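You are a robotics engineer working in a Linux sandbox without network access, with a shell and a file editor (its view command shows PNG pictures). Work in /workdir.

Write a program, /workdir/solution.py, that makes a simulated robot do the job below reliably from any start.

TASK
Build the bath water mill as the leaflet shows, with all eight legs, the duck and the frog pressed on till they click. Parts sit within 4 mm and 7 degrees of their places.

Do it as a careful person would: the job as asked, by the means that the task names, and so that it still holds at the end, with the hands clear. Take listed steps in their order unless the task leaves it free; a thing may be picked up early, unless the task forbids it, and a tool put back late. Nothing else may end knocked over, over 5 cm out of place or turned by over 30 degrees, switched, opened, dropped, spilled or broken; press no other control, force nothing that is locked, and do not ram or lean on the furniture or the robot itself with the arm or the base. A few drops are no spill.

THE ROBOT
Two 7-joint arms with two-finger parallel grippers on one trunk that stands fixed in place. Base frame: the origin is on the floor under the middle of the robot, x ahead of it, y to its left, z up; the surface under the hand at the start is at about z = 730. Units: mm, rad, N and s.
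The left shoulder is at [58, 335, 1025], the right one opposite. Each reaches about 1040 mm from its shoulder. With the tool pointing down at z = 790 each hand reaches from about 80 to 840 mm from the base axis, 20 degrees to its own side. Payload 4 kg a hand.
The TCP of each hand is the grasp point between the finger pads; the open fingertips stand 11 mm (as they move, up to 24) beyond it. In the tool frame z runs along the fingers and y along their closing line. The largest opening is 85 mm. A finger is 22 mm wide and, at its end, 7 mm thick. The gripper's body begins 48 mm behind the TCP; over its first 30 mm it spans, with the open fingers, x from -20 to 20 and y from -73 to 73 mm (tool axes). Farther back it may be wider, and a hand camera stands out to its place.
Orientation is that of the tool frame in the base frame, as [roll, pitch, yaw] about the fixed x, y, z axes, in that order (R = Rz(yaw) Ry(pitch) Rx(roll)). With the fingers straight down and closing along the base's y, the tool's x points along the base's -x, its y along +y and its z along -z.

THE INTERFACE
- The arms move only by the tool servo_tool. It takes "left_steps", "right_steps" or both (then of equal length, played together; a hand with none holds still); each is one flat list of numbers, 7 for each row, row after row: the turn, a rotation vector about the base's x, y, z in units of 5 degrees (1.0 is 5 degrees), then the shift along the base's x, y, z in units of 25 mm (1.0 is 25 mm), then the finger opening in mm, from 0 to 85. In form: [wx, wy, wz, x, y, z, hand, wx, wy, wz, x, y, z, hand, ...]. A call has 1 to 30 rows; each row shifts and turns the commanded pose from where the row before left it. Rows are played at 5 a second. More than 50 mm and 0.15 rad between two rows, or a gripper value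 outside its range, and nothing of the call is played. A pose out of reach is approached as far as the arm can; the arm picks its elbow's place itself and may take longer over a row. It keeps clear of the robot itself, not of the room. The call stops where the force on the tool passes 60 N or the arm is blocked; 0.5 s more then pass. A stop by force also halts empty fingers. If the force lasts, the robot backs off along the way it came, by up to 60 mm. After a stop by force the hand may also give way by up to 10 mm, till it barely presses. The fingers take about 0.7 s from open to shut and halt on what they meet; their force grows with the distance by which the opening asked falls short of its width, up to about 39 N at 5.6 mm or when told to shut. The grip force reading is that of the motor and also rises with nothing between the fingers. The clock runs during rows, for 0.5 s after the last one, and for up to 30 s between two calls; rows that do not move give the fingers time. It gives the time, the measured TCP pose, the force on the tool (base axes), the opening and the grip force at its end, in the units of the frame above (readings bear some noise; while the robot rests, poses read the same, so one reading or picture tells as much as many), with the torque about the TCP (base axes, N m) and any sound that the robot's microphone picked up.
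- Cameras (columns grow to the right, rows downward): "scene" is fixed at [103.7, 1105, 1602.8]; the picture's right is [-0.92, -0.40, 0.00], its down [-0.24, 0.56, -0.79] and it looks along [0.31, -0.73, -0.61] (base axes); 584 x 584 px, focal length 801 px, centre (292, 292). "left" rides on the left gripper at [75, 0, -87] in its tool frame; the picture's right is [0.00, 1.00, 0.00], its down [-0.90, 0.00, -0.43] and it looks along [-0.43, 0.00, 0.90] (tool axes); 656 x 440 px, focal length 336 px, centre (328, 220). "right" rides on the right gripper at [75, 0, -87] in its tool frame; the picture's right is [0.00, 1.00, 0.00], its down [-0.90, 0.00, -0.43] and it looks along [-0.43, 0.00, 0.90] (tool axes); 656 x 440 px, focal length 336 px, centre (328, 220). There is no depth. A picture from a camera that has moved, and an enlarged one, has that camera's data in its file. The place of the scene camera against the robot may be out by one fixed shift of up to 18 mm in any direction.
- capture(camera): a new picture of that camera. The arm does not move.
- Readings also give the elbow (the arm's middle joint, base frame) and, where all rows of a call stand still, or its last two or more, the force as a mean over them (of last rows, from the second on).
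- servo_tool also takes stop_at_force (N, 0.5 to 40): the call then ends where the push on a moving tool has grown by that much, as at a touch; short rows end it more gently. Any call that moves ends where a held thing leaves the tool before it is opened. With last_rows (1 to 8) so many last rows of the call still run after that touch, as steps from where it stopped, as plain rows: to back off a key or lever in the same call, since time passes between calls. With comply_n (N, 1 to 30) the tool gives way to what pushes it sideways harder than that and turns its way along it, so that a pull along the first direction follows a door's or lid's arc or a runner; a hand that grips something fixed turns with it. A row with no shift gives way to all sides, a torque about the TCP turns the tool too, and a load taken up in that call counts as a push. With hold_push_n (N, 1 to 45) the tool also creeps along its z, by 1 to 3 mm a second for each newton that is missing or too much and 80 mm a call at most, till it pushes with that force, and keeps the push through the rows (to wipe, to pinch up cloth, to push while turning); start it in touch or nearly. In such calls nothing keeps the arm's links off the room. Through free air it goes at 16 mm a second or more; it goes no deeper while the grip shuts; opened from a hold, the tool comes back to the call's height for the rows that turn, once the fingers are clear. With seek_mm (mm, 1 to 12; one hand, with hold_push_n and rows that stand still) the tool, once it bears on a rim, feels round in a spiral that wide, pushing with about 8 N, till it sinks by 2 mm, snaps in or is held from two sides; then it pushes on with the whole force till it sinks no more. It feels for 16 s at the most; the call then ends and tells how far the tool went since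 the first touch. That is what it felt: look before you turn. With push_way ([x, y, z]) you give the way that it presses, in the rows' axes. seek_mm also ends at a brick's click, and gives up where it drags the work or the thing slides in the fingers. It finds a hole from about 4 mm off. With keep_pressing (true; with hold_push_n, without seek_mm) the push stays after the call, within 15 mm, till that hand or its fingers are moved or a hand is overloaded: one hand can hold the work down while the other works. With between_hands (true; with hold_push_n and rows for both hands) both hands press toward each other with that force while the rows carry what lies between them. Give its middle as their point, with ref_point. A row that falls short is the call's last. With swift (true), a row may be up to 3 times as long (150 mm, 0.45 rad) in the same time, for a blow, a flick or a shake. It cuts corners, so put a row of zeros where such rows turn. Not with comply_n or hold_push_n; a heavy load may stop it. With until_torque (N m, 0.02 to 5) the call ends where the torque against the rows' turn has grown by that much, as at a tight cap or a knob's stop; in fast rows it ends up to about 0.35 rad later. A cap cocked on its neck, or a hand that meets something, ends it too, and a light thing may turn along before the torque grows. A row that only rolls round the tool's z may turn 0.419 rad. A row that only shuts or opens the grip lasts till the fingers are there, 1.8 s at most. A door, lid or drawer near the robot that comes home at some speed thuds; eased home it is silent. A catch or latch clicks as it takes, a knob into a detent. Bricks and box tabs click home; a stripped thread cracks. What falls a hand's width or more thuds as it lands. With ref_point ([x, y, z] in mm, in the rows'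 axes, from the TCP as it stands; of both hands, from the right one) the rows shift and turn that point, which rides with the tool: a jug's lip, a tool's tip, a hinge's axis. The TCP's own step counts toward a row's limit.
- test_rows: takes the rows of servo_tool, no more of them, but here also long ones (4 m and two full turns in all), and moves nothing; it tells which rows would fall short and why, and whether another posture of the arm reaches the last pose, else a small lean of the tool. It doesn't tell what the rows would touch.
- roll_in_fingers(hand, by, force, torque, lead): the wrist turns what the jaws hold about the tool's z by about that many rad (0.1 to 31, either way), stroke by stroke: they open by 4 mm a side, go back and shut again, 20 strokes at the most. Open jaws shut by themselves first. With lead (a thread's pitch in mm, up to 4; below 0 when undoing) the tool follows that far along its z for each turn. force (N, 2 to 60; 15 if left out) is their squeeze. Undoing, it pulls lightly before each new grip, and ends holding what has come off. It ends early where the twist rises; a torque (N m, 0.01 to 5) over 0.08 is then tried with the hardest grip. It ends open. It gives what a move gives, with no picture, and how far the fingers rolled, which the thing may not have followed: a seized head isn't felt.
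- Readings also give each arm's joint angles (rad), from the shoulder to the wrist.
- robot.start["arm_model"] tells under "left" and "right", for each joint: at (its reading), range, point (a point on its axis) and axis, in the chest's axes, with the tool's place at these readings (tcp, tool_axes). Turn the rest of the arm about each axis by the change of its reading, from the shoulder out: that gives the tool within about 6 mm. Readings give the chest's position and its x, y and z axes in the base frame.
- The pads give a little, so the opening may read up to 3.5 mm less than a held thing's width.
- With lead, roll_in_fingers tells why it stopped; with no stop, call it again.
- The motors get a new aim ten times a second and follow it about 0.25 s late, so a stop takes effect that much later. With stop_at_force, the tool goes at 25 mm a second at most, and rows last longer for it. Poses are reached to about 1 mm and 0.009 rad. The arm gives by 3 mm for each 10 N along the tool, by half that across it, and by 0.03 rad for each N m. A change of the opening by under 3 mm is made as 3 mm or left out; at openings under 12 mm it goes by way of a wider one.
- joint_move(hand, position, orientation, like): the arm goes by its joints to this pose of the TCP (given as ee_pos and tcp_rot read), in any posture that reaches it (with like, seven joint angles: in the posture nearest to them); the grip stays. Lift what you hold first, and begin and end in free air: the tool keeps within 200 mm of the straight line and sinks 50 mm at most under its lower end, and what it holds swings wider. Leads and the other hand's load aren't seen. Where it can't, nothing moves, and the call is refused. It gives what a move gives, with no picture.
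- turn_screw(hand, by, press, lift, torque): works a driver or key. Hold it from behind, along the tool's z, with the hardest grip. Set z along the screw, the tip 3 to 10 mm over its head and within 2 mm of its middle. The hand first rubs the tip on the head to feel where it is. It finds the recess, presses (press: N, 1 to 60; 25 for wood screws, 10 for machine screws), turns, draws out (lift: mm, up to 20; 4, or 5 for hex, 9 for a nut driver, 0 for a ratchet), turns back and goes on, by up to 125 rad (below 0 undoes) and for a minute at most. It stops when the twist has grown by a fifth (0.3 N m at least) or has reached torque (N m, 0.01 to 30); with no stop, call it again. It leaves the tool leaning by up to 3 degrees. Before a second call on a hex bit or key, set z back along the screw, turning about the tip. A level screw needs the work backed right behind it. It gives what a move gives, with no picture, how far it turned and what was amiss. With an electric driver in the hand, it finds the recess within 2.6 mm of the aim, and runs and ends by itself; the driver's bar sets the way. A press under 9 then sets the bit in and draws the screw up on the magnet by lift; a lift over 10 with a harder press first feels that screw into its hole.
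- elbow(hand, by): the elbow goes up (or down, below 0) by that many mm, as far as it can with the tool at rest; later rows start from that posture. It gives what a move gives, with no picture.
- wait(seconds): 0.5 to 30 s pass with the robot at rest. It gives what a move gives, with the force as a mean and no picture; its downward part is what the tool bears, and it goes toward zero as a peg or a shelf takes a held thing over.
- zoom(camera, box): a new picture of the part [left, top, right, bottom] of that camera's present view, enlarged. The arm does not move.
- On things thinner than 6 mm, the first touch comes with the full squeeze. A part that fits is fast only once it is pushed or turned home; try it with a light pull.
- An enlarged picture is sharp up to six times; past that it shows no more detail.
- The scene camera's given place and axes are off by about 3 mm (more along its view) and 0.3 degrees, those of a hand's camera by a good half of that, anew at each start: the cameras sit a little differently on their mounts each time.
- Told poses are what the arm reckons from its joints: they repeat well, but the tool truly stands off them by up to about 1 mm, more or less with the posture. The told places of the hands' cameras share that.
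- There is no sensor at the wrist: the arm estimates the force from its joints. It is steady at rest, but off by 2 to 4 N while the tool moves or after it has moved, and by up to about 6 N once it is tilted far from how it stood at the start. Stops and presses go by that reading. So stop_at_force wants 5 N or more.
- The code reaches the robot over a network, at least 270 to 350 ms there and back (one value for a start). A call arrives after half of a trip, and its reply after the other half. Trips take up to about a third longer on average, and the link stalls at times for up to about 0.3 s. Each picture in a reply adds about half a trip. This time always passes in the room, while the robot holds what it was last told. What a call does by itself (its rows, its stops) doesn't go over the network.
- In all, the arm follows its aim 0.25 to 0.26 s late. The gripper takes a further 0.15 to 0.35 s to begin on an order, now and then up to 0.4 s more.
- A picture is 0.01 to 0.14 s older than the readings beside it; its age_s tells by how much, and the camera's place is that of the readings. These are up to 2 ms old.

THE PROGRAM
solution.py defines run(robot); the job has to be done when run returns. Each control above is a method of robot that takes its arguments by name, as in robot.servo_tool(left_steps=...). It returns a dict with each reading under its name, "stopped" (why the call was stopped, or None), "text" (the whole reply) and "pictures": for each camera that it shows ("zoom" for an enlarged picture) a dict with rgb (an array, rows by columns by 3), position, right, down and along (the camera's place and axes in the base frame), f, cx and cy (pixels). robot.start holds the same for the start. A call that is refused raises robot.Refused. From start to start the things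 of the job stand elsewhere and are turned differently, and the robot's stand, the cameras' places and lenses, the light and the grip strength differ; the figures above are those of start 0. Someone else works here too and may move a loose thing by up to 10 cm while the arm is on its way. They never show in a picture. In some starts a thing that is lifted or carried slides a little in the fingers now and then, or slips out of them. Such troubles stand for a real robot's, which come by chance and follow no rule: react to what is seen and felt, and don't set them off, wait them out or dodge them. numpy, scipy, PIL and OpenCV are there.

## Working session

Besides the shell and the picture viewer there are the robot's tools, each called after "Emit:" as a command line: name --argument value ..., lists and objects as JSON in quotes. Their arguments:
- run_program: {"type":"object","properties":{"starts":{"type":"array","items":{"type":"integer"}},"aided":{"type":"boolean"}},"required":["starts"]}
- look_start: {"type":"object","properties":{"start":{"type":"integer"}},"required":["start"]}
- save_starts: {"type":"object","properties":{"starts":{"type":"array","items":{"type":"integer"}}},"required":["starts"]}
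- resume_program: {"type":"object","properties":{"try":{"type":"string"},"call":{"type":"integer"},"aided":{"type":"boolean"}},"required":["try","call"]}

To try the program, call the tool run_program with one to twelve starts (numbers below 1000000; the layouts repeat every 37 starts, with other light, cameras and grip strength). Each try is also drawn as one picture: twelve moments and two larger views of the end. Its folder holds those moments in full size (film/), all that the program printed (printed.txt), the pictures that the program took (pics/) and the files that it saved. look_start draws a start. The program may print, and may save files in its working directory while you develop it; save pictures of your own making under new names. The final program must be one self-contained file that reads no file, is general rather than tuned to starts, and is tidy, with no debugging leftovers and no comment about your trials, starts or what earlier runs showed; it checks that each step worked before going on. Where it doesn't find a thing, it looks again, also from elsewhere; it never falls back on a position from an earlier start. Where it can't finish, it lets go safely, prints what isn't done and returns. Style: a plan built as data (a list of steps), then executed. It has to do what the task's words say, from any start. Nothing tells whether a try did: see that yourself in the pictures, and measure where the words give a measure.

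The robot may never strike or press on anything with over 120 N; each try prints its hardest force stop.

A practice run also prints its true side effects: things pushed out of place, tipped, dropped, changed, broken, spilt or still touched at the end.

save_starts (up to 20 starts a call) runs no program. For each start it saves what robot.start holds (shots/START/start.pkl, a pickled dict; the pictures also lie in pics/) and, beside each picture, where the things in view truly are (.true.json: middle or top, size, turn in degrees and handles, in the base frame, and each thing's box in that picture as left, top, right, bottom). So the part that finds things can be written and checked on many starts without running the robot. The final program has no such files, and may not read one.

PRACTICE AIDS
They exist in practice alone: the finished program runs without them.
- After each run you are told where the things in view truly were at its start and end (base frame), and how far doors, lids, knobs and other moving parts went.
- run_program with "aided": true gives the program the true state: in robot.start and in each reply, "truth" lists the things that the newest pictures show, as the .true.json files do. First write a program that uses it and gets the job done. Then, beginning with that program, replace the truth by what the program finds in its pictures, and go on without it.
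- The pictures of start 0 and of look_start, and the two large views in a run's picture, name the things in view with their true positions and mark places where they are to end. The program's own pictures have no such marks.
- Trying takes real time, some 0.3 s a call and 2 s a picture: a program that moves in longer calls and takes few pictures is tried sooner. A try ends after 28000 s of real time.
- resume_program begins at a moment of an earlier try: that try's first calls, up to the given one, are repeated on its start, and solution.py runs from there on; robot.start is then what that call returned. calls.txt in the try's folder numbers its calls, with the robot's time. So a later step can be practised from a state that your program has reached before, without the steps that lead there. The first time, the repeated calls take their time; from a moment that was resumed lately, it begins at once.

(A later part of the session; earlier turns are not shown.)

```bash
cd /workdir && cat src/10_geom.py src/20_shapes.py src/33_kinds.py
```

```text
import contextlib
import copy
import functools
import itertools
from collections import Counter, namedtuple

import cv2
import numpy as np
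from scipy import ndimage
from scipy.spatial import ConvexHull
from scipy.spatial.transform import Rotation

# ---------------------------------------------------------------- geometry

EX, EY, EZ = np.eye(3)
TABLE = 730.0


def unit(v):
    v = np.asarray(v, float)
    return v / np.maximum(np.linalg.norm(v, axis=-1, keepdims=True), 1e-12)


def turn(axis, degrees):
    """Rotation matrices about an axis; degrees may be an array."""
    return Rotation.from_rotvec(np.radians(np.multiply.outer(degrees, unit(axis)))).as_matrix()


def log_rot(rot):
    return Rotation.from_matrix(rot).as_rotvec()


def exp_rot(vec):
    return Rotation.from_rotvec(vec).as_matrix()


def angle(a, b):
    """Angle between two directions in degrees."""
    return np.degrees(np.arccos(np.clip(np.sum(unit(a) * unit(b), -1), -1, 1)))


def align(a, b):
    """The least rotation that takes direction a to direction b."""
    return exp_rot(unit(np.cross(a, b) + 1e-12 * np.roll(a, 1)) * np.radians(angle(a, b)))


def pose(at=(0, 0, 0), rot=np.eye(3)):
    """Homogeneous transforms from positions and rotations (either may be a stack)."""
    at, rot = np.asarray(at, float), np.asarray(rot, float)
    out = np.zeros(np.broadcast_shapes(at.shape[:-1], rot.shape[:-2]) + (4, 4))
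    out[..., :3, :3], out[..., :3, 3], out[..., 3, 3] = rot, at, 1
    return out


def inverse(t):
    rot = np.swapaxes(t[..., :3, :3], -1, -2)
    return pose(-(rot @ t[..., :3, 3:])[..., 0], rot)


def apply(t, points):
    return np.asarray(points, float) @ np.swapaxes(t[..., :3, :3], -1, -2) + t[..., None, :3, 3]


def point(t, p):
    return t[..., :3, :3] @ np.asarray(p, float) + t[..., :3, 3]


def shifted(t, by):
    return pose(t[..., :3, 3] + by, t[..., :3, :3])


def turned(t, rot, about):
    return pose(rot @ (t[:3, 3] - about) + about, rot @ t[:3, :3])


def heading(v):
    return np.degrees(np.arctan2(v[..., 1], v[..., 0]))


def grid(*axes):
    return np.stack(np.meshgrid(*axes, indexing='ij'), -1).reshape(-1, len(axes)).astype(float)


def spins(axis, step):
    return pose(rot=turn(axis, np.arange(0, 360, step)))


def product(a, b):
    """Every transform of a times every transform of b."""
    return (a[:, None] @ b[None]).reshape(-1, 4, 4)


def apart(a, b):
    """Distance (mm) and angle (degrees) between poses."""
    trace = np.sum(a[..., :3, :3] * b[..., :3, :3], (-1, -2))
    return np.linalg.norm(a[..., :3, 3] - b[..., :3, 3], axis=-1), np.degrees(np.arccos(np.clip((trace - 1) / 2, -1, 1)))


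# ---------------------------------------------------------------- shapes

OTHER, WOOD, TAN, RED, PINK, ORANGE, YELLOW, GREEN, TEAL, BLUE, WHITE, DARK, RUST = range(13)
Solid = namedtuple('Solid', 'colour corners planes')


def lathe(profile, at=(0, 0, 0), stretch=(1, 1, 1), sides=32):
    """Corners of a convex solid of revolution about z, from (radius, height) pairs."""
    a = np.arange(sides) * 2 * np.pi / sides
    rings = [np.stack([r * np.cos(a), r * np.sin(a), np.full(sides, z)], 1) for r, z in profile]
    return np.concatenate(rings) * stretch + at


def rod(r, z0, z1, x=0, y=0, sides=32):
    return lathe([(r, z0), (r, z1)], (x, y, 0), sides=sides)


def ball(radii, at):
    a = np.radians(np.arange(-81, 82, 18))
    return lathe(zip(np.cos(a), np.sin(a)), at, radii, 16)


def stud(z, x=0, y=0):
    return lathe([(5, -1), (5, 9.4), (3.2, 11.5)], (x, y, z), sides=16)


def solid(colour, corners):
    return Solid(colour, corners, np.unique(ConvexHull(corners).equations.round(5), axis=0))


def beyond(planes, points):
    """How far points lie outside a convex solid (below 0: inside)."""
    return (points @ planes[:, :3].T + planes[:, 3]).max(-1)


def moved(part, t):
    normals = part.planes[:, :3] @ t[:3, :3].T
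    return Solid(part.colour, apply(t, part.corners), np.c_[normals, part.planes[:, 3] - normals @ t[:3, 3]])


def skin(part, spacing):
    """Points all over a convex solid's surface."""
    low, high = part.corners.min(0), part.corners.max(0)
    points = grid(*(np.linspace(a, b, int((b - a) / spacing) + 2) for a, b in zip(low, high)))
    points = points[np.abs(beyond(part.planes, points) - 0.15 * spacing) < 0.6 * spacing]
    for _ in range(3):
        gaps = points @ part.planes[:, :3].T + part.planes[:, 3]
        points = points - part.planes[gaps.argmax(1), :3] * gaps.max(1)[:, None]
    return points


class Shape:
    """Convex solids and round holes. A solid of colour -c hides things like one of c but has no outline."""

    def __init__(self, solids, holes=()):
        self.solids = [s if isinstance(s, Solid) else solid(*s) for s in solids]
        self.holes = list(holes)
        self.corners = np.concatenate([s.corners for s in self.solids])
        self.colour = self.solids[0].colour
        self.middle = (self.corners.min(0) + self.corners.max(0)) / 2
        self.reach = np.linalg.norm(self.corners - self.middle, axis=1).max()

    def beyond(self, points, where=np.eye(4)):
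        return np.min([beyond(moved(s, where).planes, points) for s in self.solids], 0)

    def skin(self):
        return np.concatenate([skin(s, 6) for s in self.solids])


def joined(members):
    """One shape from (shape, pose) pairs."""
    return Shape([moved(s, t) for shape, t in members for s in shape.solids],
                 [(c, apply(t, top), apply(t, bottom)) for shape, t in members for c, top, bottom in shape.holes])


BASE_TOP, LEG_LENGTH, BEAM_HEIGHT, DECK_THICKNESS, PEDESTAL, HOPPER_STEM, AXLE_SEAT = 16.5, 49.8, 23.2, 6.8, 24.5, 15, 16
SPAN, BEAM_GAP, NOTCH, HOPPER_HOLE, CENTRE_LINE = 95, 36, 42, 58, 20
CORNERS = [(x, y) for x in (-SPAN, SPAN) for y in (-BEAM_GAP, BEAM_GAP)]
FROG_STUD, LETTERING = (-50, -52), grid(np.arange(0, 81, 2), np.arange(-60, -49, 2), [BASE_TOP])


def base_shape():
    slab = np.concatenate([ball((5.6,) * 3, at) for at in grid((-114.4, 114.4), (-69.4, 69.4), (7.6, 10.8))])
    studs = [stud(BASE_TOP, x, y + CENTRE_LINE) for x, y in CORNERS] + [stud(BASE_TOP, *FROG_STUD)]
    return Shape([(TEAL, c) for c in [slab] + studs])


def leg_shape(colour):
    return Shape([(colour, rod(10.5, 0, LEG_LENGTH)), (colour, stud(LEG_LENGTH))])


def beam_shape():
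    solids = [grid((-SPAN, SPAN), (-9, 9), (0, 12)), grid((6 - NOTCH, NOTCH - 6), (-9, 9), (0, 23))]
    for side in (-1, 1):
        solids += [grid((side * (NOTCH + 6), side * SPAN), (-9, 9), (0, 23)),
                   rod(11, 0, BEAM_HEIGHT, side * SPAN), stud(BEAM_HEIGHT, side * SPAN)]
    return Shape([(YELLOW, c) for c in solids])


def wheel_shape(colour):
    solids = [(colour, rod(36, 15.4, 18)), (colour, rod(36, -18, -15.4)), (-colour, rod(35.2, -17, 17)),
              (colour, lathe([(6.5, -25.3), (8, -23.8), (8, 23.8), (6.5, 25.3)], sides=16)),
              (colour, lathe([(3.3, -50), (4, -49.3), (4, 49.3), (3.3, 50)], sides=16))]
    return Shape([(c, corners @ turn(EX, 90)) for c, corners in solids])


def deck_shape():
    holes = [(6, x, y) for x, y in CORNERS] + [(8.75, x, 0) for x in (-HOPPER_HOLE, HOPPER_HOLE)]
    return Shape([(WHITE, grid((-110, 110), (-49, 49), (0, DECK_THICKNESS))), (WHITE, rod(12, 1, PEDESTAL)),
                  (WHITE, stud(PEDESTAL))],
                 [(WHITE, *(lathe([(r, z)], (x, y, 0)) for z in (DECK_THICKNESS, 0))) for r, x, y in holes])


def hopper_shape():
    return Shape([(BLUE, lathe([(11.5, HOPPER_STEM), (27, 40), (27, 52)], sides=40)),
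                  (BLUE, lathe([(6, 0), (7.5, 1.8), (7.5, HOPPER_STEM + 1)], sides=20))])


def frog_shape():
    solids = [(GREEN, lathe([(14.3, 12.35), (17.07, 18.5), (16.07, 27.55), (9.05, 35)])), (GREEN, rod(15.8, 0, 11.8))]
    for y in (-7.03, 7.03):
        white = lathe([(3.6, 0), (3.1, 1.2), (2, 2.2)], sides=16)[:, (2, 0, 1)] + (10.05, y, 35.2)
        solids += [(GREEN, ball((5.36,) * 3, (6.05, y, 35.06))), (WHITE, white)]
    return Shape(solids)


def duck_shape():
    body = lathe([(10.6, 11.65), (15.8, 17.6), (16.25, 24.6), (8.1, 34.1)], stretch=(1.31, 1, 1), sides=16)
    return Shape([(YELLOW, body), (YELLOW, rod(14, 0, 11.2)), (YELLOW, ball((10.23,) * 3, (10.5, 0, 40.2))),
                  (YELLOW, ball((6.05, 5.2, 5.2), (-20.6, 0, 30.3))), (ORANGE, ball((6, 5, 2.8), (21, 0, 38.5)))])


def leg_board_shape():
    pegs = [rod(4.6, 7, 14, x, y, 12) for x in (-84, -28, 28, 84) for y in (-99, -44)]
    return Shape([(TAN, grid((-123, 123), (-128, 128), (0, 8)))] + [(-TAN, c) for c in pegs])


def wheel_board_shape():
    rests = [rod(13, 7, 26, x, -120, 16) for x in (-92, -2)]
    rests += [grid((x - 3, x + 3), (-15, 45), (7, 16)) for x in (-110, -64, 0, 44)]
    return Shape([(TAN, grid((-134.5, 134.5), (-160, 160), (0, 8)))] + [(-TAN, c) for c in rests])


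def leaflet_shape():
    sheet = [(x + d, y, z) for x, z in ((0, 1), (163, 261)) for y in (-196, 196) for d in (0, 3)]
    behind = [(x, side * y, z) for x, y, z in ((4, 195, 1), (167, 195, 261), (400, 380, 0)) for side in (-1, 1)]
    return Shape([(WHITE, np.array(sheet, float)), (-DARK, np.array(behind, float))])


def tip(opening):
    """How far the fingertips stand beyond the TCP."""
    return np.sqrt(57.15 ** 2 - (opening / 2 - 5) ** 2) - 32.1


def pad_corners(y, z):
    arc = np.radians(np.arange(0, 91, 22.5))
    profile = [(6.1 + 4.8 * np.cos(a), 4.8 * np.sin(a) - 4.8) for a in arc] + [(10.9, -37.5)]
    return np.array([(side * x, b, z + c) for side in (-1, 1) for x, c in profile for b in y])


@functools.lru_cache(None)
def gripper(width, gap=0):
    """The hand in the tool frame as (solid, coarseness), with each finger gap mm off a thing of that width."""
    y, z = width / 2 + gap, tip(width)
    link = [(y + 4, z - 37.5), (y + 31, z - 39), (y + 31, z - 50), (68, -72), (68, -88), (10, -88), (10, -60)]
    finger = [(pad_corners((y, y + 7), z), 1), (grid((-7.5, 7.5), (y + 7, y + 13.5), (z - 39, z - 6.5)), 1),
              (np.array([(x, b, c) for x in (-19.5, 19.5) for b, c in link]), 2)]
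    body = [(np.r_[grid((-20, 20), (-20, 20), [-48]), grid((-20, 20), (-42, 42), [-75])], 2),
            (lathe([(22, -78), (37.5, -90), (42, -140)], sides=12), 3), (grid((-54, -30), (-16, 16), (-127, -83)), 3),
            (np.r_[grid((69, 93), (-13, 13), (-111, -85)), grid((45, 80), (-13, 13), [-135])], 3),
            (grid((30, 80), (-45, 45), (-165, -135)), 4), (lathe([(48, -135), (55, -250), (68, -340)], sides=12), 6)]
    return [(solid(DARK, c * (1, side, 1)), k) for c, k in finger for side in (-1, 1)] + [(solid(DARK, c), k) for c, k in body]


# ---------------------------------------------------------------- kinds of things

ONCE, HALF_TURNS, ROUND = pose()[None], spins(EZ, 180), spins(EZ, 15)


class Kind:
    """What is known about a kind of thing."""

    def __init__(self, name, shape, twins=ONCE, lookalikes=(), tumbled=0.0, headings=(0, 360), sure=0.8):
        self.name, self.shape = name, shape
        self.twins = twins  # turns that leave it the same
        self.lookalikes = lookalikes  # turns and slides that leave its outline much the same
        self.tumbled = tumbled  # how likely it is not to stand upright; 0: it lies flat on the table
        self.headings, self.sure = headings, sure

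    def alike(self, a, b, mm, degrees):
        far = np.linalg.norm(point(a, self.shape.middle) - point(b, self.shape.middle))
        return far < mm and apart(a @ self.twins, b)[1].min() < degrees


class Thing:
    def __init__(self, kind, where=None):
        self.kind, self.shape, self.pose = kind, kind.shape, where
        self.step = None  # the step of the plan that has put it on the mill
        self.clicked = False

    @property
    def middle(self):
        return point(self.pose, self.shape.middle)


def slides(axis, *distances):
    return [pose(side * mm * axis) for mm in distances for side in (-1, 1)]


def leg_kind(name, colour):
    return Kind(name, leg_shape(colour), ROUND, [pose((0, 0, LEG_LENGTH), turn(EX, 180)), *slides(EZ, 15)], 0.9)


def wheel_kind(name, colour):
    return Kind(name, wheel_shape(colour), product(HALF_TURNS, spins(EY, 15)), tumbled=0.3)


LEAFLET = Kind('leaflet', leaflet_shape(), headings=(-30, 30), sure=0.6)
LEG_BOARD = Kind('leg board', leg_board_shape(), headings=(-125, -55), sure=0.5)
WHEEL_BOARD = Kind('wheel board', wheel_board_shape(), headings=(-125, -55), sure=0.5)
BASE = Kind('base', base_shape(), HALF_TURNS)
RED_LEG, GREEN_LEG = leg_kind('red leg', RED), leg_kind('green leg', GREEN)
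BEAM = Kind('beam', beam_shape(), HALF_TURNS, slides(EX, 20, 40, 60, 80), tumbled=0.3)
ORANGE_WHEEL, PINK_WHEEL = wheel_kind('orange wheel', ORANGE), wheel_kind('pink wheel', PINK)
DECK = Kind('deck', deck_shape(), HALF_TURNS, slides(EX, 20, 40, 60) + slides(EY, 20), tumbled=0.1, sure=0.7)
HOPPER = Kind('hopper', hopper_shape(), ROUND, tumbled=0.7)
FROG = Kind('frog', frog_shape(), lookalikes=spins(EZ, 40)[1:], tumbled=0.7, sure=0.75)
DUCK = Kind('duck', duck_shape(), tumbled=0.8)
```

```bash
cd /workdir && cat src/30_vision.py src/35_search.py
```

```text
# ---------------------------------------------------------------- pictures

WOOD_RGB = np.array([132.0, 98.0, 69.0])
HUES = {  # colour: hue from, hue to, least saturation
    WOOD: (12, 31, 0.25), TAN: (31, 42, 0.33), RED: (-4, 12, 0.4), PINK: (-50, -4, 0.2), ORANGE: (13, 31, 0.67),
    YELLOW: (41.5, 62, 0.52), GREEN: (68, 145, 0.25), TEAL: (168, 203, 0.25), BLUE: (207, 250, 0.28), RUST: (12, 20, 0.58)}
PAINTS = (RED, PINK, ORANGE, YELLOW, GREEN, TEAL, BLUE, RUST)
PASSES_FOR = np.eye(13, dtype=bool)  # rust is red that mirrors the wood, or orange in the shade
PASSES_FOR[RUST, [RED, ORANGE]] = True
MOUNT = pose((75, 0, -87.3), np.array([[0, 1, 0], [-0.9026, 0, -0.4304], [-0.4304, 0, 0.9026]]).T)
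Silhouette = namedtuple('Silhouette', 'colour corners normals offsets box faces')
Fit = namedtuple('Fit', 'pose share count drifts doubts', defaults=((), ()))


def wood_gain(pictures):
    """Channel gains that give the table top its usual colour."""
    rgb = np.concatenate([cv2.blur(p['rgb'], (5, 5))[::4, ::4].reshape(-1, 3) for p in pictures]).astype('f4')
    h, s, v = cv2.cvtColor(rgb[None] / 255, cv2.COLOR_RGB2HSV)[0].T
    wood = (h > 10) & (h < 48) & (s > 0.25) & (s < 0.67) & (v > 0.15)
    if wood.sum() < 200:
        return np.ones(3)
    return WOOD_RGB / rgb[wood & (h < np.percentile(h[wood], 70))].mean(0)


def camera_of(picture):
    return pose(picture['position'], np.array([picture[k] for k in ('right', 'down', 'along')], float).T)


class View:
    """One picture with its camera, and a colour class for each pixel. DARK means hidden, as by a finger."""

    def __init__(self, picture, camera, gain, dark=0.5):
        self.camera, self.f, self.centre = camera, picture['f'], np.array([picture['cx'], picture['cy']]) - 0.5
        self.rgb = cv2.GaussianBlur(picture['rgb'].astype('f4') * gain.astype('f4'), (0, 0), 0.7)
        self.size = np.array(self.rgb.shape[1::-1])
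        h, s, v = cv2.split(cv2.cvtColor(self.rgb / 255, cv2.COLOR_RGB2HSV))
        h = (h + 90) % 360 - 90
        label = np.zeros(h.shape, 'u1')
        for colour, (low, high, least) in HUES.items():
            label[(h >= low) & (h < high) & (s > least)] = colour
        label[(s < 0.24) & (v > 0.5)] = WHITE
        grey = ((s < 0.3) & (v < dark) & ~np.isin(label, PAINTS)) | (v < 0.06)
        label[cv2.morphologyEx(grey.astype('u1'), cv2.MORPH_OPEN, np.ones((5, 5), 'u1')) > 0] = DARK
        self.label = np.pad(label, 1, constant_values=DARK)
        self.known, self.hands, self.doubt = {}, [], None

    def shift(self, by):
        self.camera, self.known = shifted(self.camera, by), {}

    def pixels(self, local):
        return local[..., :2] * (self.f / np.maximum(local[..., 2:], 1e-3)) + self.centre

    def classes(self, uv):
        i = np.clip(uv + 1.5, 0, self.size + 1).astype(int)
        return self.label[i[..., 1], i[..., 0]]

    def at(self, points):
        return self.classes(self.pixels(apply(inverse(self.camera), points)))

    def covers(self, things):
        """The silhouettes of the hands and of these things, which may hide others."""
        keys = [(id(t.shape), t.pose.tobytes()) for t in things]
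        for key, thing in zip(keys, things):
                self.known[key] = silhouettes(thing.shape.solids, thing.pose, self)
        return self.hands + [s for key in keys for s in self.known[key]]


def before_camera(local, near=15.0):
    """Cuts a convex solid at the camera's near plane."""
    front = local[:, 2] > near
    if front.all() or not front.any():
        return local[front]
    a, b = local[front][:, None], local[~front][None]
    cut = a + (b - a) * (a[..., 2:] - near) / (a[..., 2:] - b[..., 2:])
    return np.concatenate([local[front], cut.reshape(-1, 3)])


def silhouette(view, colour, local, faces=None):
    """A convex solid's outline: its corners (camera frame) and the outward normals and offsets of its sides."""
    uv = view.pixels(local)
    order = cv2.convexHull(uv.astype('f4'), returnPoints=False)[:, 0]
    side = uv[np.roll(order, -1)] - uv[order]
    normals = unit(side[:, ::-1] * (1, -1))
    return Silhouette(colour, local[order], normals, np.sum(normals * uv[order], 1), (uv.min(0), uv.max(0)), faces)


def silhouettes(solids, where, view):
    to_camera, found = inverse(view.camera) @ where, []
    for part in solids:
        part = moved(part, to_camera)
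        local = before_camera(part.corners)
        if len(local) > 2:
            found.append(silhouette(view, part.colour, local, part.planes[part.planes[:, 3] > 0]))
    return [s for s in found if (s.box[1] > 0).all() and (s.box[0] < view.size).all()]


def along(outer, spacing):
    """Evenly spaced points on a silhouette, with its normals there."""
    side = np.roll(outer.corners, -1, 0) - outer.corners
    length = np.linalg.norm(side, axis=1) + 1e-9
    ends = np.cumsum(length)
    at = np.arange(spacing / 2, ends[-1], spacing)
    i = np.searchsorted(ends, at)
    return outer.corners[i] + side[i] * (1 - (ends[i] - at) / length[i])[:, None], outer.normals[i]


def uncovered(view, local, normal, colours, covers, alike=True):
    """Which outline points are neither behind a cover nor (with alike) against one of their own colour."""
    uv = view.pixels(local) + 2 * normal
    keep = np.all((uv > 5) & (uv < view.size - 6), 1)
    keep &= (view.classes(uv + normal) != DARK) | ((colours == WHITE) & (view.classes(uv - 5 * normal) != DARK))
    if not covers:
        return keep
    boxes = np.array([c.box for c in covers])
    near = np.all((uv > boxes[:, :1] - 2) & (uv < boxes[:, 1:] + 2), -1)
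    for k in np.flatnonzero((near & keep).any(1)):
        cover, test = covers[k], np.flatnonzero(near[k] & keep)
        outside = (uv[test] @ cover.normals.T - cover.offsets).max(1, initial=-1)
        same = (colours[test] == abs(cover.colour)) & alike
        keep[test[same & (outside < 0)]] = False
        test = test[~same & (outside < 1)]
        if len(test):
            keep[test] = (local[test] @ cover.faces[:, :3].T + cover.faces[:, 3]).max(1, initial=-9) > -0.3
    return keep


def outline(shape, where, view, covers=()):
    """The visible points of a shape's outline: camera-frame points, outward normals in the picture, colours."""
    spacing = np.clip(shape.reach / 22, 1.2, 3.0)
    own = silhouettes(shape.solids, where, view)
    found = [(*along(s, spacing), s.colour) for s in own if s.colour > 0]
    if not found:
        return np.zeros((0, 3)), np.zeros((0, 2)), np.zeros(0, int)
    local, normal = np.concatenate([f[0] for f in found]), np.concatenate([f[1] for f in found])
    colours = np.concatenate([np.full(len(f[0]), f[2]) for f in found])
    covers = own + list(covers)
    keep = uncovered(view, local, normal, colours, covers)
    pieces = [(local[keep], normal[keep], colours[keep])]
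    to_camera = inverse(view.camera) @ where
    for colour, top, bottom in shape.holes:
        top, bottom = apply(to_camera, top), apply(to_camera, bottom)
        if min(top[:, 2].min(), bottom[:, 2].min()) > 15:
            rim, out = along(silhouette(view, colour, top), spacing / 2)
            far = silhouette(view, colour, bottom)
            colours = np.full(len(rim), colour)
            keep = ((view.pixels(rim) - 2 * out) @ far.normals.T - far.offsets).max(1) < -2
            keep &= uncovered(view, rim, -out, colours, covers, alike=False)
            pieces.append((rim[keep], -out[keep], colours[keep]))
    return [np.concatenate(column) for column in zip(*pieces)]


def find_edges(view, uv, normal, colours, reach):
    """How many pixels outward the colour's edge lies from each point (NaN: none within reach)."""
    t = np.arange(-reach - 3, reach + 4)
    seen = view.classes(uv[:, None] + t[:, None] * normal[:, None])
    inside = np.cumsum(PASSES_FOR[seen, colours[:, None]], 1)
    inside = np.pad(inside, ((0, 0), (1, 0)))
    step = (2 * inside[:, 3:-3] - inside[:, :-6] - inside[:, 6:]) / 3
    at = t[2:-3] + 0.5
    best = np.argmax(np.where(step > 0.6, step - 0.6 * np.abs(at) / reach, -9), 1)
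    rows = np.arange(len(uv))
    valid = (step[rows, best] > 0.6) & ((seen[rows, best + 5] != DARK) | (colours == WHITE))
    fine = at[best][:, None] + np.arange(-3, 3.1, 0.5)
    spots = (uv[:, None] + fine[..., None] * normal[:, None]).astype('f4')
    rgb = cv2.remap(view.rgb, spots[..., 0], spots[..., 1], cv2.INTER_LINEAR, borderMode=cv2.BORDER_REPLICATE)
    way = unit(rgb[:, :2].mean(1) - rgb[:, -2:].mean(1))
    slope = np.maximum(np.sum((rgb[:, :-2] - rgb[:, 2:]) * way[:, None], -1), 0)
    slope = np.maximum(slope - 0.35 * slope.max(1, keepdims=True), 0) + 1e-6
    return np.where(valid, np.sum(slope * fine[:, 1:-1], 1) / slope.sum(1), np.nan)


def edge_terms(shape, where, view, covers, reach_mm):
    """The outline's misses in mm, their derivatives by a turn and a shift, pixel sizes, and its point count."""
    local, normal, colours = outline(shape, where, view, covers)
    if len(local) == 0:
        return np.zeros(0), np.zeros((0, 6)), np.zeros(0), 0
    scale = local[:, 2] / view.f
    reach = int(np.clip(reach_mm / np.median(scale), 2.5, 70))
    miss = find_edges(view, view.pixels(local), normal, colours, reach) * scale
    ok = ~np.isnan(miss)
    local, normal = local[ok], normal[ok]
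    way = np.c_[normal, -np.sum(normal * local[:, :2], 1) / local[:, 2]] @ view.camera[:3, :3].T
    arm = apply(view.camera, local) - point(where, shape.middle)
    return miss[ok], np.c_[np.cross(arm, way), way], scale[ok], len(ok)


COARSE, FINE = (9, 6, 4, 2.5, 1.5, 1, 0.8), (3, 2, 1.2, 0.8)
FREE = (30, 30, 30, 30, 30, 30)
FLAT = (0.1, 0.1, 20, 30, 30, 0.3)


def fit(shape, start, views, others=(), spread=FREE, reaches=COARSE, prior=None, axes=np.eye(3), slack=0.8, depth=0.012):
    """Moves a shape until its outline lies on its colours' edges; tells which share of the outline then does.

    spread: how far (degrees about, mm along the axes) it is expected to be from the prior pose.
    slack, depth: how far each view may be out, in mm (unless it has a doubt of its own) and along its sight, as a
    share of the distance. These drifts are estimated along with the pose; doubts are their covariances.
    """
    where, prior, axes = start, start if prior is None else prior, np.kron(np.eye(2), axes)
    stiff = axes @ np.diag(1 / (np.array(spread) * np.repeat([np.pi / 180, 1], 3)) ** 2) @ axes.T
    covers = [v.covers(others) for v in views]
    sights = [depth * (point(start, shape.middle) - v.camera[:3, 3]) for v in views]
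    firm = [np.linalg.inv((mm ** 2 * np.eye(3) if v.doubt is None else v.doubt) + np.outer(s, s))
            for v, s, mm in zip(views, sights, np.broadcast_to(slack, len(views)))]
    drifts = np.zeros((len(views), 3))
    for reach in reaches:
        terms = [edge_terms(shape, shifted(where, d), v, c, reach) for v, c, d in zip(views, covers, drifts)]
        terms = [(miss + slope[:, 3:] @ d, slope, scale, n) for (miss, slope, scale, n), d in zip(terms, drifts)]
        off = np.r_[log_rot(prior[:3, :3] @ where[:3, :3].T), point(prior, shape.middle) - point(where, shape.middle)]
        move = np.zeros(6)
        for band in (1.0, 0.25, 0.1):
            lhs, rhs, parts = stiff, stiff @ off, []
            for (miss, slope, scale, _), drift, hold in zip(terms, drifts, firm):
                rest = miss - slope @ move - slope[:, 3:] @ drift
                noise = 0.5 * scale + 0.06
                weight = 1 / (1 + (rest / np.maximum(band * reach, noise)) ** 2) ** 2
                weight /= 4 * noise ** 2 + (0.4 * max(reach - 1.5, 0)) ** 2
                h, g = slope.T @ (slope * weight[:, None]), slope.T @ (weight * miss)
                give = np.linalg.inv(h[3:, 3:] + hold)
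                lhs, rhs = lhs + h - h[:, 3:] @ give @ h[3:], rhs + g - h[:, 3:] @ give @ g[3:]
                parts.append((give, h, g))
            move = np.linalg.solve(lhs, rhs)
            drifts = [give @ (g[3:] - h[3:] @ move) for give, h, g in parts]
        where = shifted(turned(where, exp_rot(move[:3]), point(where, shape.middle)), move[3:])
    hits = sum(np.sum(np.abs(miss - slope @ move - slope[:, 3:] @ d) < np.maximum(0.6, 0.9 * scale))
               for (miss, slope, scale, _), d in zip(terms, drifts))
    count = sum(t[3] for t in terms)
    return Fit(where, hits / (count + 5), count, drifts, [give for give, _, _ in parts])


def camera_mount(picture):
    """Where a hand camera truly sits in the tool frame, from how it sees its own open finger pads."""
    solids = []
    for side in (-1, 1):
        solids += [(DARK, pad_corners((side * 42.5, side * 49), 10.7) + (0.3, 0, 0)),
                   (-DARK, grid((-10, 10), (side * 46.5, side * 57.5), (-45, 6))),
                   (-DARK, grid((-20, 20), (side * 38.5, side * 57.5), (-45, -24)))]
    found = fit(Shape(solids), pose(), [View(picture, MOUNT, wood_gain([picture]), dark=0.58)],
                spread=(0.01, 0.01, 0.01, 3, 3, 3), reaches=(5, 3, 2, 1, 0.8, 0.8), slack=0.01, depth=0)
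    return shifted(MOUNT, -found.pose[:3, 3])


# ---------------------------------------------------------------- finding things

RANDOM = np.random.default_rng(0)


def spread_out(points, count):
    """An evenly spread choice of points."""
    chosen, gap = [], np.full(len(points), np.inf)
    for _ in range(count):
        chosen.append(points[gap.argmax()])
        gap = np.minimum(gap, np.linalg.norm(points - chosen[-1], axis=1))
    return np.array(chosen)


@functools.lru_cache(None)
def probes(kind):
    """Points inside a thing and points round it; for what lies flat, just above the table."""
    low, high = kind.shape.corners.min(0) - 12, kind.shape.corners.max(0) + 12
    if not kind.tumbled:
        low[2], high[2], high[0] = 6, 6, min(high[0], 150)
    points = RANDOM.uniform(low, high, (12000, 3))
    gap = kind.shape.beyond(points)
    return spread_out(points[gap < np.median(gap[gap < 0]) / 2], 50), spread_out(points[(gap > 5) & (gap < 10)], 50)


class Votes:
    """What colours a set of views sees at each point of a lattice over the table."""
    STEP, LOW, SPREAD = 4.0, np.array([170.0, -620.0, TABLE - 2]), (860, 1360)

    def __init__(self, views, height):
        self.size = (np.array([*self.SPREAD, height]) / self.STEP).astype(int)
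        self.points = (grid(*map(np.arange, self.size)) * self.STEP + self.LOW).astype('f4')
        self.views = [copy.copy(v) for v in views]
        self.labels = np.stack([v.at(self.points) for v in views])
        self.open = np.ones(self.size, bool)
        self.open[[0, -1]] = self.open[:, [0, -1]] = self.open[:, :, [0, -1]] = False

    def share(self, *colours):
        """The share of the views that see one of these colours, among those that see the point at all."""
        some = np.flatnonzero(np.any([(self.labels == c).any(0) for c in colours], 0) & self.open.ravel())
        labels = np.stack([v.at(self.points[some]) for v in self.views])
        share = np.zeros(self.size, 'f4')
        share.flat[some] = np.isin(labels, colours).sum(0) / np.maximum(np.sum(labels != DARK, 0), 2)
        return share

    def table(self):
        """The part of the table top that is in view, as a prism."""
        labels = self.labels[:, 1::self.size[2]]
        wood = np.isin(labels, (WOOD, TAN, *PAINTS)).sum(0) > 0.7 * np.sum(labels != DARK, 0)
        wood = ndimage.binary_opening(wood.reshape(self.size[:2]), iterations=3)
        patches = ndimage.label(wood)[0]
        cells = np.argwhere(patches == np.bincount(patches[wood], minlength=1).argmax())
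        corners = cells[ConvexHull(cells).vertices] * self.STEP + self.LOW[:2]
        return solid(WOOD, np.array([(*c, z) for c in corners for z in (0, 3000)]))

    def keep_over(self, table):
        self.open &= (beyond(table.planes, self.points[::self.size[2]]) < 15).reshape(*self.size[:2], 1)

    def strike_out(self, thing):
        """Takes a known thing's room and pixels out of the vote."""
        corners = apply(thing.pose, thing.shape.corners)
        low, high = (np.clip((c - self.LOW) / self.STEP, 0, self.size).astype(int)
                     for c in (corners.min(0), corners.max(0) + 2 * self.STEP))
        box = tuple(map(slice, low, high))
        self.open[box] &= thing.shape.beyond(self.points.reshape(*self.size, 3)[box], thing.pose) > 1
        for view in self.views if thing.shape.colour != TAN else ():
            mask = np.zeros(view.label.shape, 'u1')
            for s in silhouettes(thing.shape.solids, thing.pose, view):
                cv2.fillConvexPoly(mask, np.clip(view.pixels(s.corners) + 1.5, -2e4, 2e4).astype('i4'), 1)
            mask = (cv2.dilate(mask, np.ones((7, 7), 'u1')) > 0) & (view.label == thing.shape.colour)
            view.label = np.where(mask, np.uint8(DARK), view.label)

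    def guesses(self, kind, count):
        """Poses at which a kind's shape is filled with its colour and not surrounded by it, best first."""
        inner, outer = probes(kind)
        support = self.share(kind.shape.colour) ** 2
        if not kind.tumbled:
            support = ndimage.uniform_filter(self.share(kind.shape.colour) - self.share(WOOD), (3, 3, 1))
        support = support.ravel()
        strong = np.flatnonzero(support > 0.3)
        if len(strong) < 10:
            return []
        spots, weights = np.r_[inner, outer].astype('f4'), np.repeat([1 / len(inner), -0.5 / len(outer)], 50)
        strides = np.array([self.size[1] * self.size[2], self.size[2], 1])

        def score(poses):
            cells = apply((pose(0.5 - self.LOW / self.STEP, np.eye(3) / self.STEP) @ poses).astype('f4'), spots)
            return support[np.clip(cells.astype('i4'), 0, self.size - 1) @ strides] @ weights

        n = 12000
        rot = turn(EZ, RANDOM.uniform(*kind.headings, n))
        tumbled = RANDOM.random(n) < kind.tumbled
        rot[tumbled] = Rotation.random(n, RANDOM).as_matrix()[tumbled]
        at = self.points[RANDOM.choice(strong, n)] - (rot @ inner[RANDOM.integers(50, size=n), :, None])[..., 0]
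        loose = np.array([1, 1, 1, 1, 1, 1] if kind.tumbled else [0, 0, 1, 1, 1, 0])
        at[:, 2] = at[:, 2] if kind.tumbled else TABLE
        poses = pose(at, rot)
        poses = poses[np.argsort(-score(poses))[:50]]
        for size in np.geomspace(np.clip(kind.shape.reach / 8, 5, 16), 1.2, 12):
            steps = RANDOM.normal(size=(len(poses), 24, 6)) * loose * size * np.repeat([1.2 / kind.shape.reach, 1], 3)
            steps[:, 0] = 0
            rot = exp_rot(steps[..., :3].reshape(-1, 3)).reshape(-1, 24, 3, 3) @ poses[:, None, :3, :3]
            tries = pose(point(poses, kind.shape.middle)[:, None] + steps[..., 3:] - rot @ kind.shape.middle, rot)
            scores = score(tries)
            poses = tries[np.arange(len(tries)), scores.argmax(1)]
        chosen = []
        for where in poses[np.argsort(-scores.max(1))]:
            if len(chosen) < count and not any(kind.alike(where, other, 8, 30) for other in chosen):
                chosen.append(where)
        return chosen


def seeing(views, kind, where):
    """The views that show some of a thing."""
    spots = apply(where, probes(kind)[0])
    return [v for v in views if np.mean(v.at(spots) != DARK) > 0.15]


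def oddness(shape, where, others):
    """A penalty for poses that are sunk into the table or into other things, or upside down."""
    corners, middle = apply(where, shape.corners), point(where, shape.middle)
    sunk = [TABLE - corners[:, 2].min()]
    sunk += [-t.shape.beyond(corners, t.pose).min() for t in others if shape.reach < 40
             and t.shape.colour != TAN and np.linalg.norm(t.middle - middle) < shape.reach + t.shape.reach]
    return 0.04 * max(0, max(sunk) - 2.5) + 0.06 * (where[2, 2] < -0.8)


def refine(kind, where, views, others, reaches=COARSE, spread=FREE):
    """The best outline fit near a pose, also trying the poses that look much the same."""
    views = seeing(views, kind, where)

    def tried(start):
        found = fit(kind.shape, start, views, others, spread if kind.tumbled else FLAT, reaches)
        return found._replace(share=found.share - oddness(kind.shape, found.pose, others))

    def worth(found):
        return found.share * (found.count + 1) ** 0.3

    best = tried(where)
    for _ in range(3 if len(kind.lookalikes) else 0):
        if best.share < 0.25 or (best.share > 0.88 and len(kind.twins) > 1):
            break
        rival = max((tried(best.pose @ t) for t in kind.lookalikes), key=worth)
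        if worth(rival) < 1.02 * worth(best):
            break
        best = rival
    return best


def search(kind, votes, views, others):
    """The best fit of a kind of thing anywhere in the views, or None."""
    best = Fit(None, kind.sure / 2, 0)
    for _ in range(3):
        for where in votes.guesses(kind, 6):
            found = refine(kind, where, views, others)
            if found.count > 30 and found.share > best.share:
                best = found
            if best.share > kind.sure:
                return best
        if best.share > 0.75 * kind.sure:
            break
    return best if best.count else None


def front_forward(where, views):
    """Turns the base's pose round if its lettering is on the other side."""
    ways = [where, where @ pose(rot=turn(EZ, 180))]
    return max(ways, key=lambda t: sum(np.sum(v.at(apply(t, LETTERING)) == WHITE) for v in views))
```

```bash
cd /workdir && cat src/40_chain.py src/42_relief.py src/44_grasps.py src/46_hand.py
```

```text
# ---------------------------------------------------------------- arm kinematics

SWIVELS = np.radians(np.arange(-105, 106, 15))


def zyz(rot):
    """Euler angles about z, y, z with the middle one positive."""
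    return np.stack([np.arctan2(rot[..., 1, 2], rot[..., 0, 2]), np.arccos(np.clip(rot[..., 2, 2], -1, 1)),
                     np.arctan2(rot[..., 2, 1], -rot[..., 2, 0])], -1)


class Chain:
    """One arm as a ball-jointed shoulder, an elbow and a ball-jointed wrist."""

    def __init__(self, model, chest):
        self.at, self.limits = np.array(model['at']), np.array(model['range'])
        self.points, self.axes = apply(chest, model['point']), unit(model['axis']) @ chest[:3, :3].T
        self.tool = chest @ pose(model['tcp'], np.array(model['tool_axes']).T)
        links = self.links(np.zeros(7))
        self.signs = np.array([np.sign((links[i, :3, :3] @ self.axes[i])[2 - i % 2]) for i in range(7)])
        self.tool_at_zero = (links[6] @ self.tool)[:3, :3]
        self.shoulder = self.points[1]
        self.upper = np.linalg.norm(self.points[3] - self.points[1])
        self.fore = np.linalg.norm(self.points[5] - self.points[3])
        self.hand = np.linalg.norm(self.tool[:3, 3] - self.points[5])

    def links(self, q):
        """How each link has moved from the start, for joint angles q."""
        out, total = [], np.eye(4)
        for i in range(7):
            rot = exp_rot(np.multiply.outer(q[..., i] - self.at[i], self.axes[i]))
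            total = total @ pose(self.points[i] - rot @ self.points[i], rot)
            out.append(total)
        return np.stack(out, -3)

    def forward(self, q):
        """Tool pose, elbow and wrist for joint angles q."""
        links = self.links(q)
        return (links[..., 6, :, :] @ self.tool, point(links[..., 3, :, :], self.points[3]),
                point(links[..., 5, :, :], self.points[5]))

    def postures(self, tools):
        """For n tool poses, a posture for each swivel: joint angles, room to limits and stretched joints, elbows."""
        wrist = tools[:, :3, 3] - self.hand * tools[:, :3, 2] - self.shoulder
        span = np.linalg.norm(wrist, axis=1)[:, None, None]
        line = unit(wrist)[:, None]
        up = unit(EZ - line * line[..., 2:])
        out = up * np.cos(SWIVELS)[:, None] + np.cross(line, up) * np.sin(SWIVELS)[:, None]
        lean = np.clip((self.upper ** 2 + span ** 2 - self.fore ** 2) / (2 * self.upper * span), -1, 1)
        upper = line * lean + out * np.sqrt(1 - lean ** 2)
        fore, hinge = unit(wrist[:, None] - self.upper * upper), np.cross(out, line)
        frames = [np.stack([np.cross(hinge, z), hinge, z], -1) for z in (upper, fore)]
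        rest = np.swapaxes(frames[1], -1, -2) @ (tools[:, None, :3, :3] @ self.tool_at_zero.T)
        q = np.concatenate([zyz(frames[0]), np.radians(angle(upper, fore))[..., None], zyz(rest)], -1)
        q = (q * self.signs + np.pi) % (2 * np.pi) - np.pi
        room = np.minimum(q - self.limits[:, 0], self.limits[:, 1] - q)
        room[..., 1::2] = np.minimum(room[..., 1::2], np.abs(q[..., 1::2]) - (0.05, 0.25, 0.1))
        return q, room.min(-1), self.shoulder + self.upper * upper

    def bones(self, tools, elbows):
        """Points along the arm, from the middle of the upper arm to the TCP."""
        tcp = tools[..., :3, 3]
        joints = np.stack([(self.shoulder + elbows) / 2, elbows, tcp - self.hand * tools[..., :3, 2], tcp], -2)
        return np.stack([np.interp(np.arange(10) / 3, range(4), row) for row in np.eye(4)], 1) @ joints


# ---------------------------------------------------------------- keeping clear

ROOMY = 4.5
Skin = namedtuple('Skin', 'points coarseness')


@functools.lru_cache(None)
def hand_skin(width, gap=0):
    pieces = [(skin(part, 4 * k), k) for part, k in gripper(width, gap)]
    return Skin(np.concatenate([p for p, _ in pieces]), np.concatenate([np.full(len(p), k) for p, k in pieces]))


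class Relief:
    """The height of all that stands on the table, a cell to the mm, grown sideways by each of some margins."""
    LOW, SIZE = np.array([0, -850]), np.array([1300, 1700])
    MARGINS = np.array([0, 1, 2, 3, 4, 6, 9, 13, 19, 27], 'f4')

    def __init__(self, things):
        top = np.full(self.SIZE, TABLE, 'f4')
        for thing in things:
            for box, heights in self.patches(thing.shape, thing.pose.tobytes()):
                np.maximum(top[box], heights, out=top[box])
        self.layers = np.empty((len(self.MARGINS), top.size), 'f4')
        for margin in range(int(self.MARGINS[-1]) + 1):
            self.layers[self.MARGINS == margin] = top.ravel()
            top = cv2.dilate(top, cv2.getStructuringElement((cv2.MORPH_RECT, cv2.MORPH_CROSS)[margin % 2], (3, 3)))

    @classmethod
    @functools.lru_cache(60)
    def patches(cls, shape, where):
        found = []
        for part in shape.solids:
            part = moved(part, np.frombuffer(where).reshape(4, 4))
            cells = part.corners[:, :2] - cls.LOW
            low, high = np.clip([cells.min(0), cells.max(0) + 2], 0, cls.SIZE).astype(int)
            x, y = np.ogrid[low[0]:high[0], low[1]:high[1]]
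            footprint, heights = np.zeros(high - low, 'u1'), np.full(high - low, part.corners[:, 2].max(), 'f4')
            if footprint.size:
                cv2.fillConvexPoly(footprint, cv2.convexHull((16 * (cells - low)[:, ::-1]).astype('i4')), 1, shift=4)
                for a, b, c, d in part.planes[part.planes[:, 2] > 0.15]:
                    np.minimum(heights, -(a * (x + cls.LOW[0]) + d) / c - b * (y + cls.LOW[1]) / c, out=heights)
                found.append((tuple(map(slice, low, high)), heights * footprint))
        return found

    def cells(self, points):
        x, y = (np.clip(points[..., i] + (0.5 - self.LOW[i]), 0, self.SIZE[i] - 1).astype('i4') for i in (0, 1))
        return x * int(self.SIZE[1]) + y

    def height(self, points):
        return self.layers[0][self.cells(points)]

    def clearance(self, poses, body):
        """How far a body keeps off everything at each pose, in mm for each unit of its coarseness, up to ROOMY."""
        out = np.full(len(poses), ROOMY)
        points, wanted = body.points.astype('f4'), (ROOMY * body.coarseness).astype('f4')
        for first in range(0, len(poses), 200):
            at = apply(poses[first:first + 200].astype('f4'), points)
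            cells = self.cells(at)
            i, k = np.nonzero(2 * (at[..., 2] - self.layers[-1][cells]) < wanted)
            room = np.minimum(self.MARGINS[:, None], 2 * (at[i, k, 2] - self.layers[:, cells[i, k]])).max(0)
            np.minimum.at(out, first + i, room / body.coarseness[k])
        return out


# ---------------------------------------------------------------- ways to hold the parts

Grasps = namedtuple('Grasps', 'pose width cost firm')
Handling = namedtuple('Handling', 'grasps axis rests rise flat')


def pinches(width, close, spots, leans, depths, toward=-EZ, turns=ONCE, cost=0.0, firm=True):
    """Tool poses in a part's frame. The fingers point along toward, leant about their closing line, and their tips
    pass a spot by some depth. Later spots cost more. Only a firm grasp serves to fit the part."""
    found = []
    for (k, spot), lean, depth, y, t in itertools.product(enumerate(spots), leans, depths, (close, -close), turns):
        z = turn(close, lean) @ toward
        tool = t @ pose(spot + (depth - tip(width)) * z, np.array([np.cross(y, z), y, z]).T)
        found.append((tool, width, cost + 0.15 * k + 0.15 * (max(depths) - depth), firm))
    return found


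def handling(found, axis=None, lying=(), rise=15, flat=True):
    """axis: the grasps go all round it. lying: leans about x at which the part rests, besides upright.
    rise: how far above its seat the part is still free of it. flat: the pads square it up."""
    return Handling(Grasps(*map(np.array, zip(*found))), axis, turn(EX, np.array([0, *lying])), rise, flat)


def on_axis(*heights):
    return np.outer(heights, EZ)


def duck_pinches(spin):
    """Grasps across the oval body of a duck that has toppled."""
    close = turn(EZ, spin) @ EX
    return pinches(2 * round(np.linalg.norm(close * (21.6, 16.2, 0))), close, on_axis(21), (50, 60, 72, 90, 125), (3.5, 7), firm=False)


LEG_HANDLING = handling(
    pinches(21, EX, on_axis(34, 41), (0, 15, 30), (8,))
    + pinches(21, EX, on_axis(30, 38, 22, 45, 14), (35, 45, 55, 65), (1.5, 4, 7))
    + pinches(21, EX, on_axis(26, 38, 14, 47, 3), (75, 90, 110, 130, 155), (4, 7.5), firm=False)
    + pinches(61, EZ, on_axis(30.5), (0,), (6, 8.5), EY, cost=1, firm=False), EZ, [90])
WHEEL_HANDLING = handling(
    pinches(36, EY, on_axis(22), (0,), (2, 7))
    + pinches(72, EX, [16.7 * EY], (-30, -45, -60), (8,), cost=1, firm=False), EY, rise=18)
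HANDLING = {
    RED_LEG: LEG_HANDLING, GREEN_LEG: LEG_HANDLING, ORANGE_WHEEL: WHEEL_HANDLING, PINK_WHEEL: WHEEL_HANDLING,
    BEAM: handling(pinches(18, EY, grid((0, -18, 18, -66, 66), [0], [12]), (-40, -25, -12, 0, 12, 25, 40), (1, 4, 8))
                   + pinches(72, EX, [np.array([0, -9, 23])], (35, 45, 55), (4, 5.5), cost=1, firm=False), lying=[90]),
    DECK: handling(pinches(24, EX, on_axis(17), (0, 12, 24, 36, 48), (0, 2.5, 5, 7), turns=spins(EZ, 30)[:6]), EZ),
    HOPPER: handling(pinches(54, EX, on_axis(45), (0, 15, 30, 45), (8, 12))
                     + pinches(54, EX, on_axis(45), (60, 75, 95, 115, 135), (2, 6, 10), firm=False), EZ, [67], 19),
    FROG: handling(pinches(34, EX, on_axis(21), (0, 14, 18, 23, 30), (7,), turns=spins(EZ, 20))
                   + pinches(34, EX, on_axis(21), (42, 58, 90, 125), (8,), turns=spins(EZ, 30), firm=False), EZ, [90], flat=False),
    DUCK: handling(pinches(32, EY, on_axis(22), (-45, -30, -15, 0, 15, 30, 45), (3, 5, 9))
                   + [grasp for spin in range(0, 360, 15) for grasp in duck_pinches(spin)], None, [90, -90], flat=False),
}


def levelling(kind, where):
    """The turn about a round part's axis that lays its x level."""
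    axis = HANDLING[kind].axis
    turns = ONCE if axis is None else spins(axis, 1)
    return turns[np.abs((where @ turns)[:, 2, 0]).argmin()]


def pinched(kind, grip, meant):
    """A part's pose in the tool frame once the fingers have centred it and squared it up as the grasp meant."""
    where = grip
    if HANDLING[kind].flat:
        axis = HANDLING[kind].axis
        side = meant[1, :3]
        if axis is not None and abs(side @ axis) < 0.5:
            along = grip[:3, :3] @ axis
            where = turned(grip, align(along, along * (1, 0, 1)), 20 * EZ)
        else:
            where = turned(grip, align(grip[:3, :3] @ side, EY), 20 * EZ)
    return shifted(where, (point(meant, kind.shape.middle) - point(where, kind.shape.middle)) * EY)


def nearest_twin(kind, target, where):
    """The pose nearest to where in which the part would be the same as at the target."""
    twins = target @ kind.twins
    twin = twins[apart(twins, where)[1].argmin()]
    if len(twins) <= 2:
        return twin
    axis = HANDLING[kind].axis
    return pose(twin[:3, 3], align(where[:3, :3] @ axis, twin[:3, :3] @ axis) @ where[:3, :3])


# ---------------------------------------------------------------- one hand

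DOWN = np.diag([-1.0, 1, -1])
ARMS_APART, HEADROOM, WIDE = 170, 80, 85


class Mishap(Exception):
    """Something went otherwise than planned."""


class Lost(Mishap):
    """Things are not where they were."""


class Refusal(Mishap):
    """The robot would not make a move."""


class Hand:
    def __init__(self, robot, side, readings):
        self.robot, self.side, self.readings = robot, side, readings
        self.sign = 1 if side == 'left' else -1
        self.chain = Chain(readings['arm_model'][side], pose(readings['chest position'], np.array(readings['chest axes']).T))
        first = readings['pictures'][side]
        self.mount, self.gain, self.lens = camera_mount(first), wood_gain([first]), first
        self.opening, self.gap, self.held, self.grip, self.first_grip = WIDE, None, None, None, None
        self.other, self.post, self.post_bones, self.bias, self.shunned = None, None, None, None, []

    def read(self, name):
        return np.array(self.readings[f'{self.side}_{name}'])

    @property
    def tool(self):
        return pose(self.read('ee_pos'), Rotation.from_euler('xyz', self.read('tcp_rot')).as_matrix())

    @property
    def width(self):
        return round(float(self.read('grip_width')))

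    @property
    def bones(self):
        return self.chain.bones(self.tool, self.read('elbow'))

    @property
    def body(self):
        """The hand's skin, with what it holds."""
        own = hand_skin(5 * round(self.width / 5))
        if self.held is None:
            return own
        load = apply(self.grip, self.held.shape.skin)
        return Skin(np.r_[own.points, load], np.r_[own.coarseness, np.full(len(load), 3)])

    def ease(self, tools, headroom=HEADROOM):
        """How awkward each tool pose is (inf: out of reach), and the best swivel for it."""
        q, room, elbows = self.chain.postures(tools)
        higher, more_room, _ = self.chain.postures(shifted(tools, headroom * EZ))
        room = np.minimum(room, more_room) * (np.abs(higher - q).max(-1) < 1.2) * (elbows[..., 2] > TABLE + 230)
        cost = np.where(room > 0.08, 0.12 / np.clip(room, 0.08, 0.6) - 0.2, np.inf) + 0.3 * (SWIVELS + 0.6 * self.sign) ** 2
        rows, swivel = np.arange(len(tools)), cost.argmin(1)
        cost, bones = cost[rows, swivel], self.chain.bones(tools, elbows[rows, swivel])
        cost[bones[:, 6:, 0].min(1) < 160] = np.inf
        if self.other.post is not None:
            cost[separation(bones, self.other.post_bones) < ARMS_APART + 20] = np.inf
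        for tool in self.shunned:
            far, askew = apart(tools, tool)
            cost += 3 * ((far < 20) & (askew < 20))
        return cost, swivel

    def call(self, control, **arguments):
        try:
            reply = getattr(self.robot, control)(**arguments)
        except self.robot.Refused as refusal:
            raise Refusal(f'{control} was refused: {refusal}') from None
        self.readings.update(reply)
        if self.held is not None:
            self.held.pose = self.tool @ self.grip
            self.held.clicked |= any('heard' in line and 'snap' in line for line in reply['text'].splitlines())
            if self.width < 8 and not self.held.clicked:
                lost, self.held = self.held, None
                lost.pose = None
                raise Mishap(f'the {lost.kind.name} slipped out')
        return reply

    def play(self, steps, **options):
        """Plays rows of a turn (rad) and a shift (mm); tells whether all of them ran."""
        rows = np.c_[steps / np.repeat([np.radians(5), 25], 3), np.full(len(steps), self.opening)]
        return not any(self.call('servo_tool', **{f'{self.side}_steps': rows[i:i + 30].ravel().tolist()}, **options)['stopped']
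                       for i in range(0, len(rows), 30))

    def glide(self, goal, pace=25, guard=None):
        """Goes straight to a pose, by pace mm a row; tells whether it did so without a touch of guard N."""
        here = self.tool
        step = np.r_[log_rot(goal[:3, :3] @ here[:3, :3].T), goal[:3, 3] - here[:3, 3]]
        count = int(max(np.linalg.norm(step[:3]) / 0.08, np.linalg.norm(step[3:]) / pace)) + 1
        return self.play(np.tile(step / count, (count, 1)), **({'stop_at_force': guard} if guard else {}))

    def go(self, goal, pace=25, guard=None):
        """Glides to a pose that ought to be free."""
        free = self.glide(goal, pace, guard)
        if free and max(apart(self.tool, goal)) > 2:
            free = self.glide(goal, pace, guard)
        if not free or max(apart(self.tool, goal)) > 5:
            self.shunned.append(goal)
            raise Mishap(f'the {self.side} hand fell short')

    def rise(self, mm, pace=15):
        self.glide(shifted(self.tool, mm * EZ), pace)

    def swing(self, path):
        """Follows a line of postures to its end: by the joints, in shorter pieces if that is refused, at last by rows."""
        tool = self.chain.forward(path[-1])[0]
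        try:
            reply = self.call('joint_move', hand=self.side, position=tool[:3, 3].tolist(), like=path[-1].tolist(),
                              orientation=Rotation.from_matrix(tool[:3, :3]).as_euler('xyz').tolist())
        except Refusal:
            if len(path) < 4:
                return self.go(tool)
            for half in np.array_split(path, 2):
                self.swing(half)
        else:
            if reply['stopped']:
                raise Mishap(f'the {self.side} arm was stopped: {reply["stopped"]}')

    def fingers(self, opening):
        if min(opening, WIDE) != self.opening:
            self.opening = float(min(opening, WIDE))
            self.play(np.zeros((1, 6)))
            self.play(np.zeros((2, 6)))

    def press(self, newtons, **options):
        self.play(np.zeros((9, 6)), hold_push_n=newtons, push_way=[0, 0, -1], **options)

    def ease_off(self, unloaded):
        """Rises till the tool hardly presses, given what the upward force read in free air."""
        for _ in range(3):
            push = self.read('ft_force')[2] - unloaded
            if push > 5:
                self.rise(0.35 * push, 4)

    def picture(self, at=None, radius=None):
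        """A new picture, and where the hands are; with at, it is enlarged to show that radius round this point."""
        control, arguments = 'capture', {}
        if at is not None:
            local, size = point(inverse(self.tool @ self.mount), at), np.array(self.lens['rgb'].shape[1::-1])
            scale = self.lens['f'] / max(local[2], 1)
            half = size * max(radius * scale / size[1], 0.11)
            if half[1] < 0.45 * size[1]:
                middle = np.clip(local[:2] * scale + (self.lens['cx'], self.lens['cy']), half, size - half)
                control, arguments = 'zoom', {'box': np.r_[middle - half, middle + half].tolist()}
        picture = self.call(control, camera=self.side, **arguments)['pictures']['zoom' if arguments else self.side]
        return dict(picture, hands=[([s for s, _ in gripper(hand.width)], hand.tool) for hand in (self, self.other)])

    def view(self, at=None, radius=None):
        return self.view_of(self.picture(at, radius))

    def view_of(self, picture):
        view = View(picture, camera_of(picture) @ inverse(MOUNT) @ self.mount, self.gain)
        view.hands = [s for solids, tool in picture['hands'] for s in silhouettes(solids, tool, view)]
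        return view


def separation(bones, others):
    return np.linalg.norm(bones[..., None, :] - others, axis=-1).min((-1, -2))


def viewpoints(target, distances, slopes, headings=np.arange(0, 360, 30), rolls=np.arange(0, 360, 45)):
    """Tool poses whose camera looks at the target, from these slopes off the vertical; at roll 0 the camera is underneath."""
    distance, slope, azimuth, roll = grid(distances, slopes, headings, rolls).T
    rot = turn(EZ, azimuth) @ turn(EY, slope) @ turn(EZ, roll + 90) @ DOWN
    return pose(target - distance[:, None] * rot[:, :, 2], rot) @ inverse(MOUNT)
```

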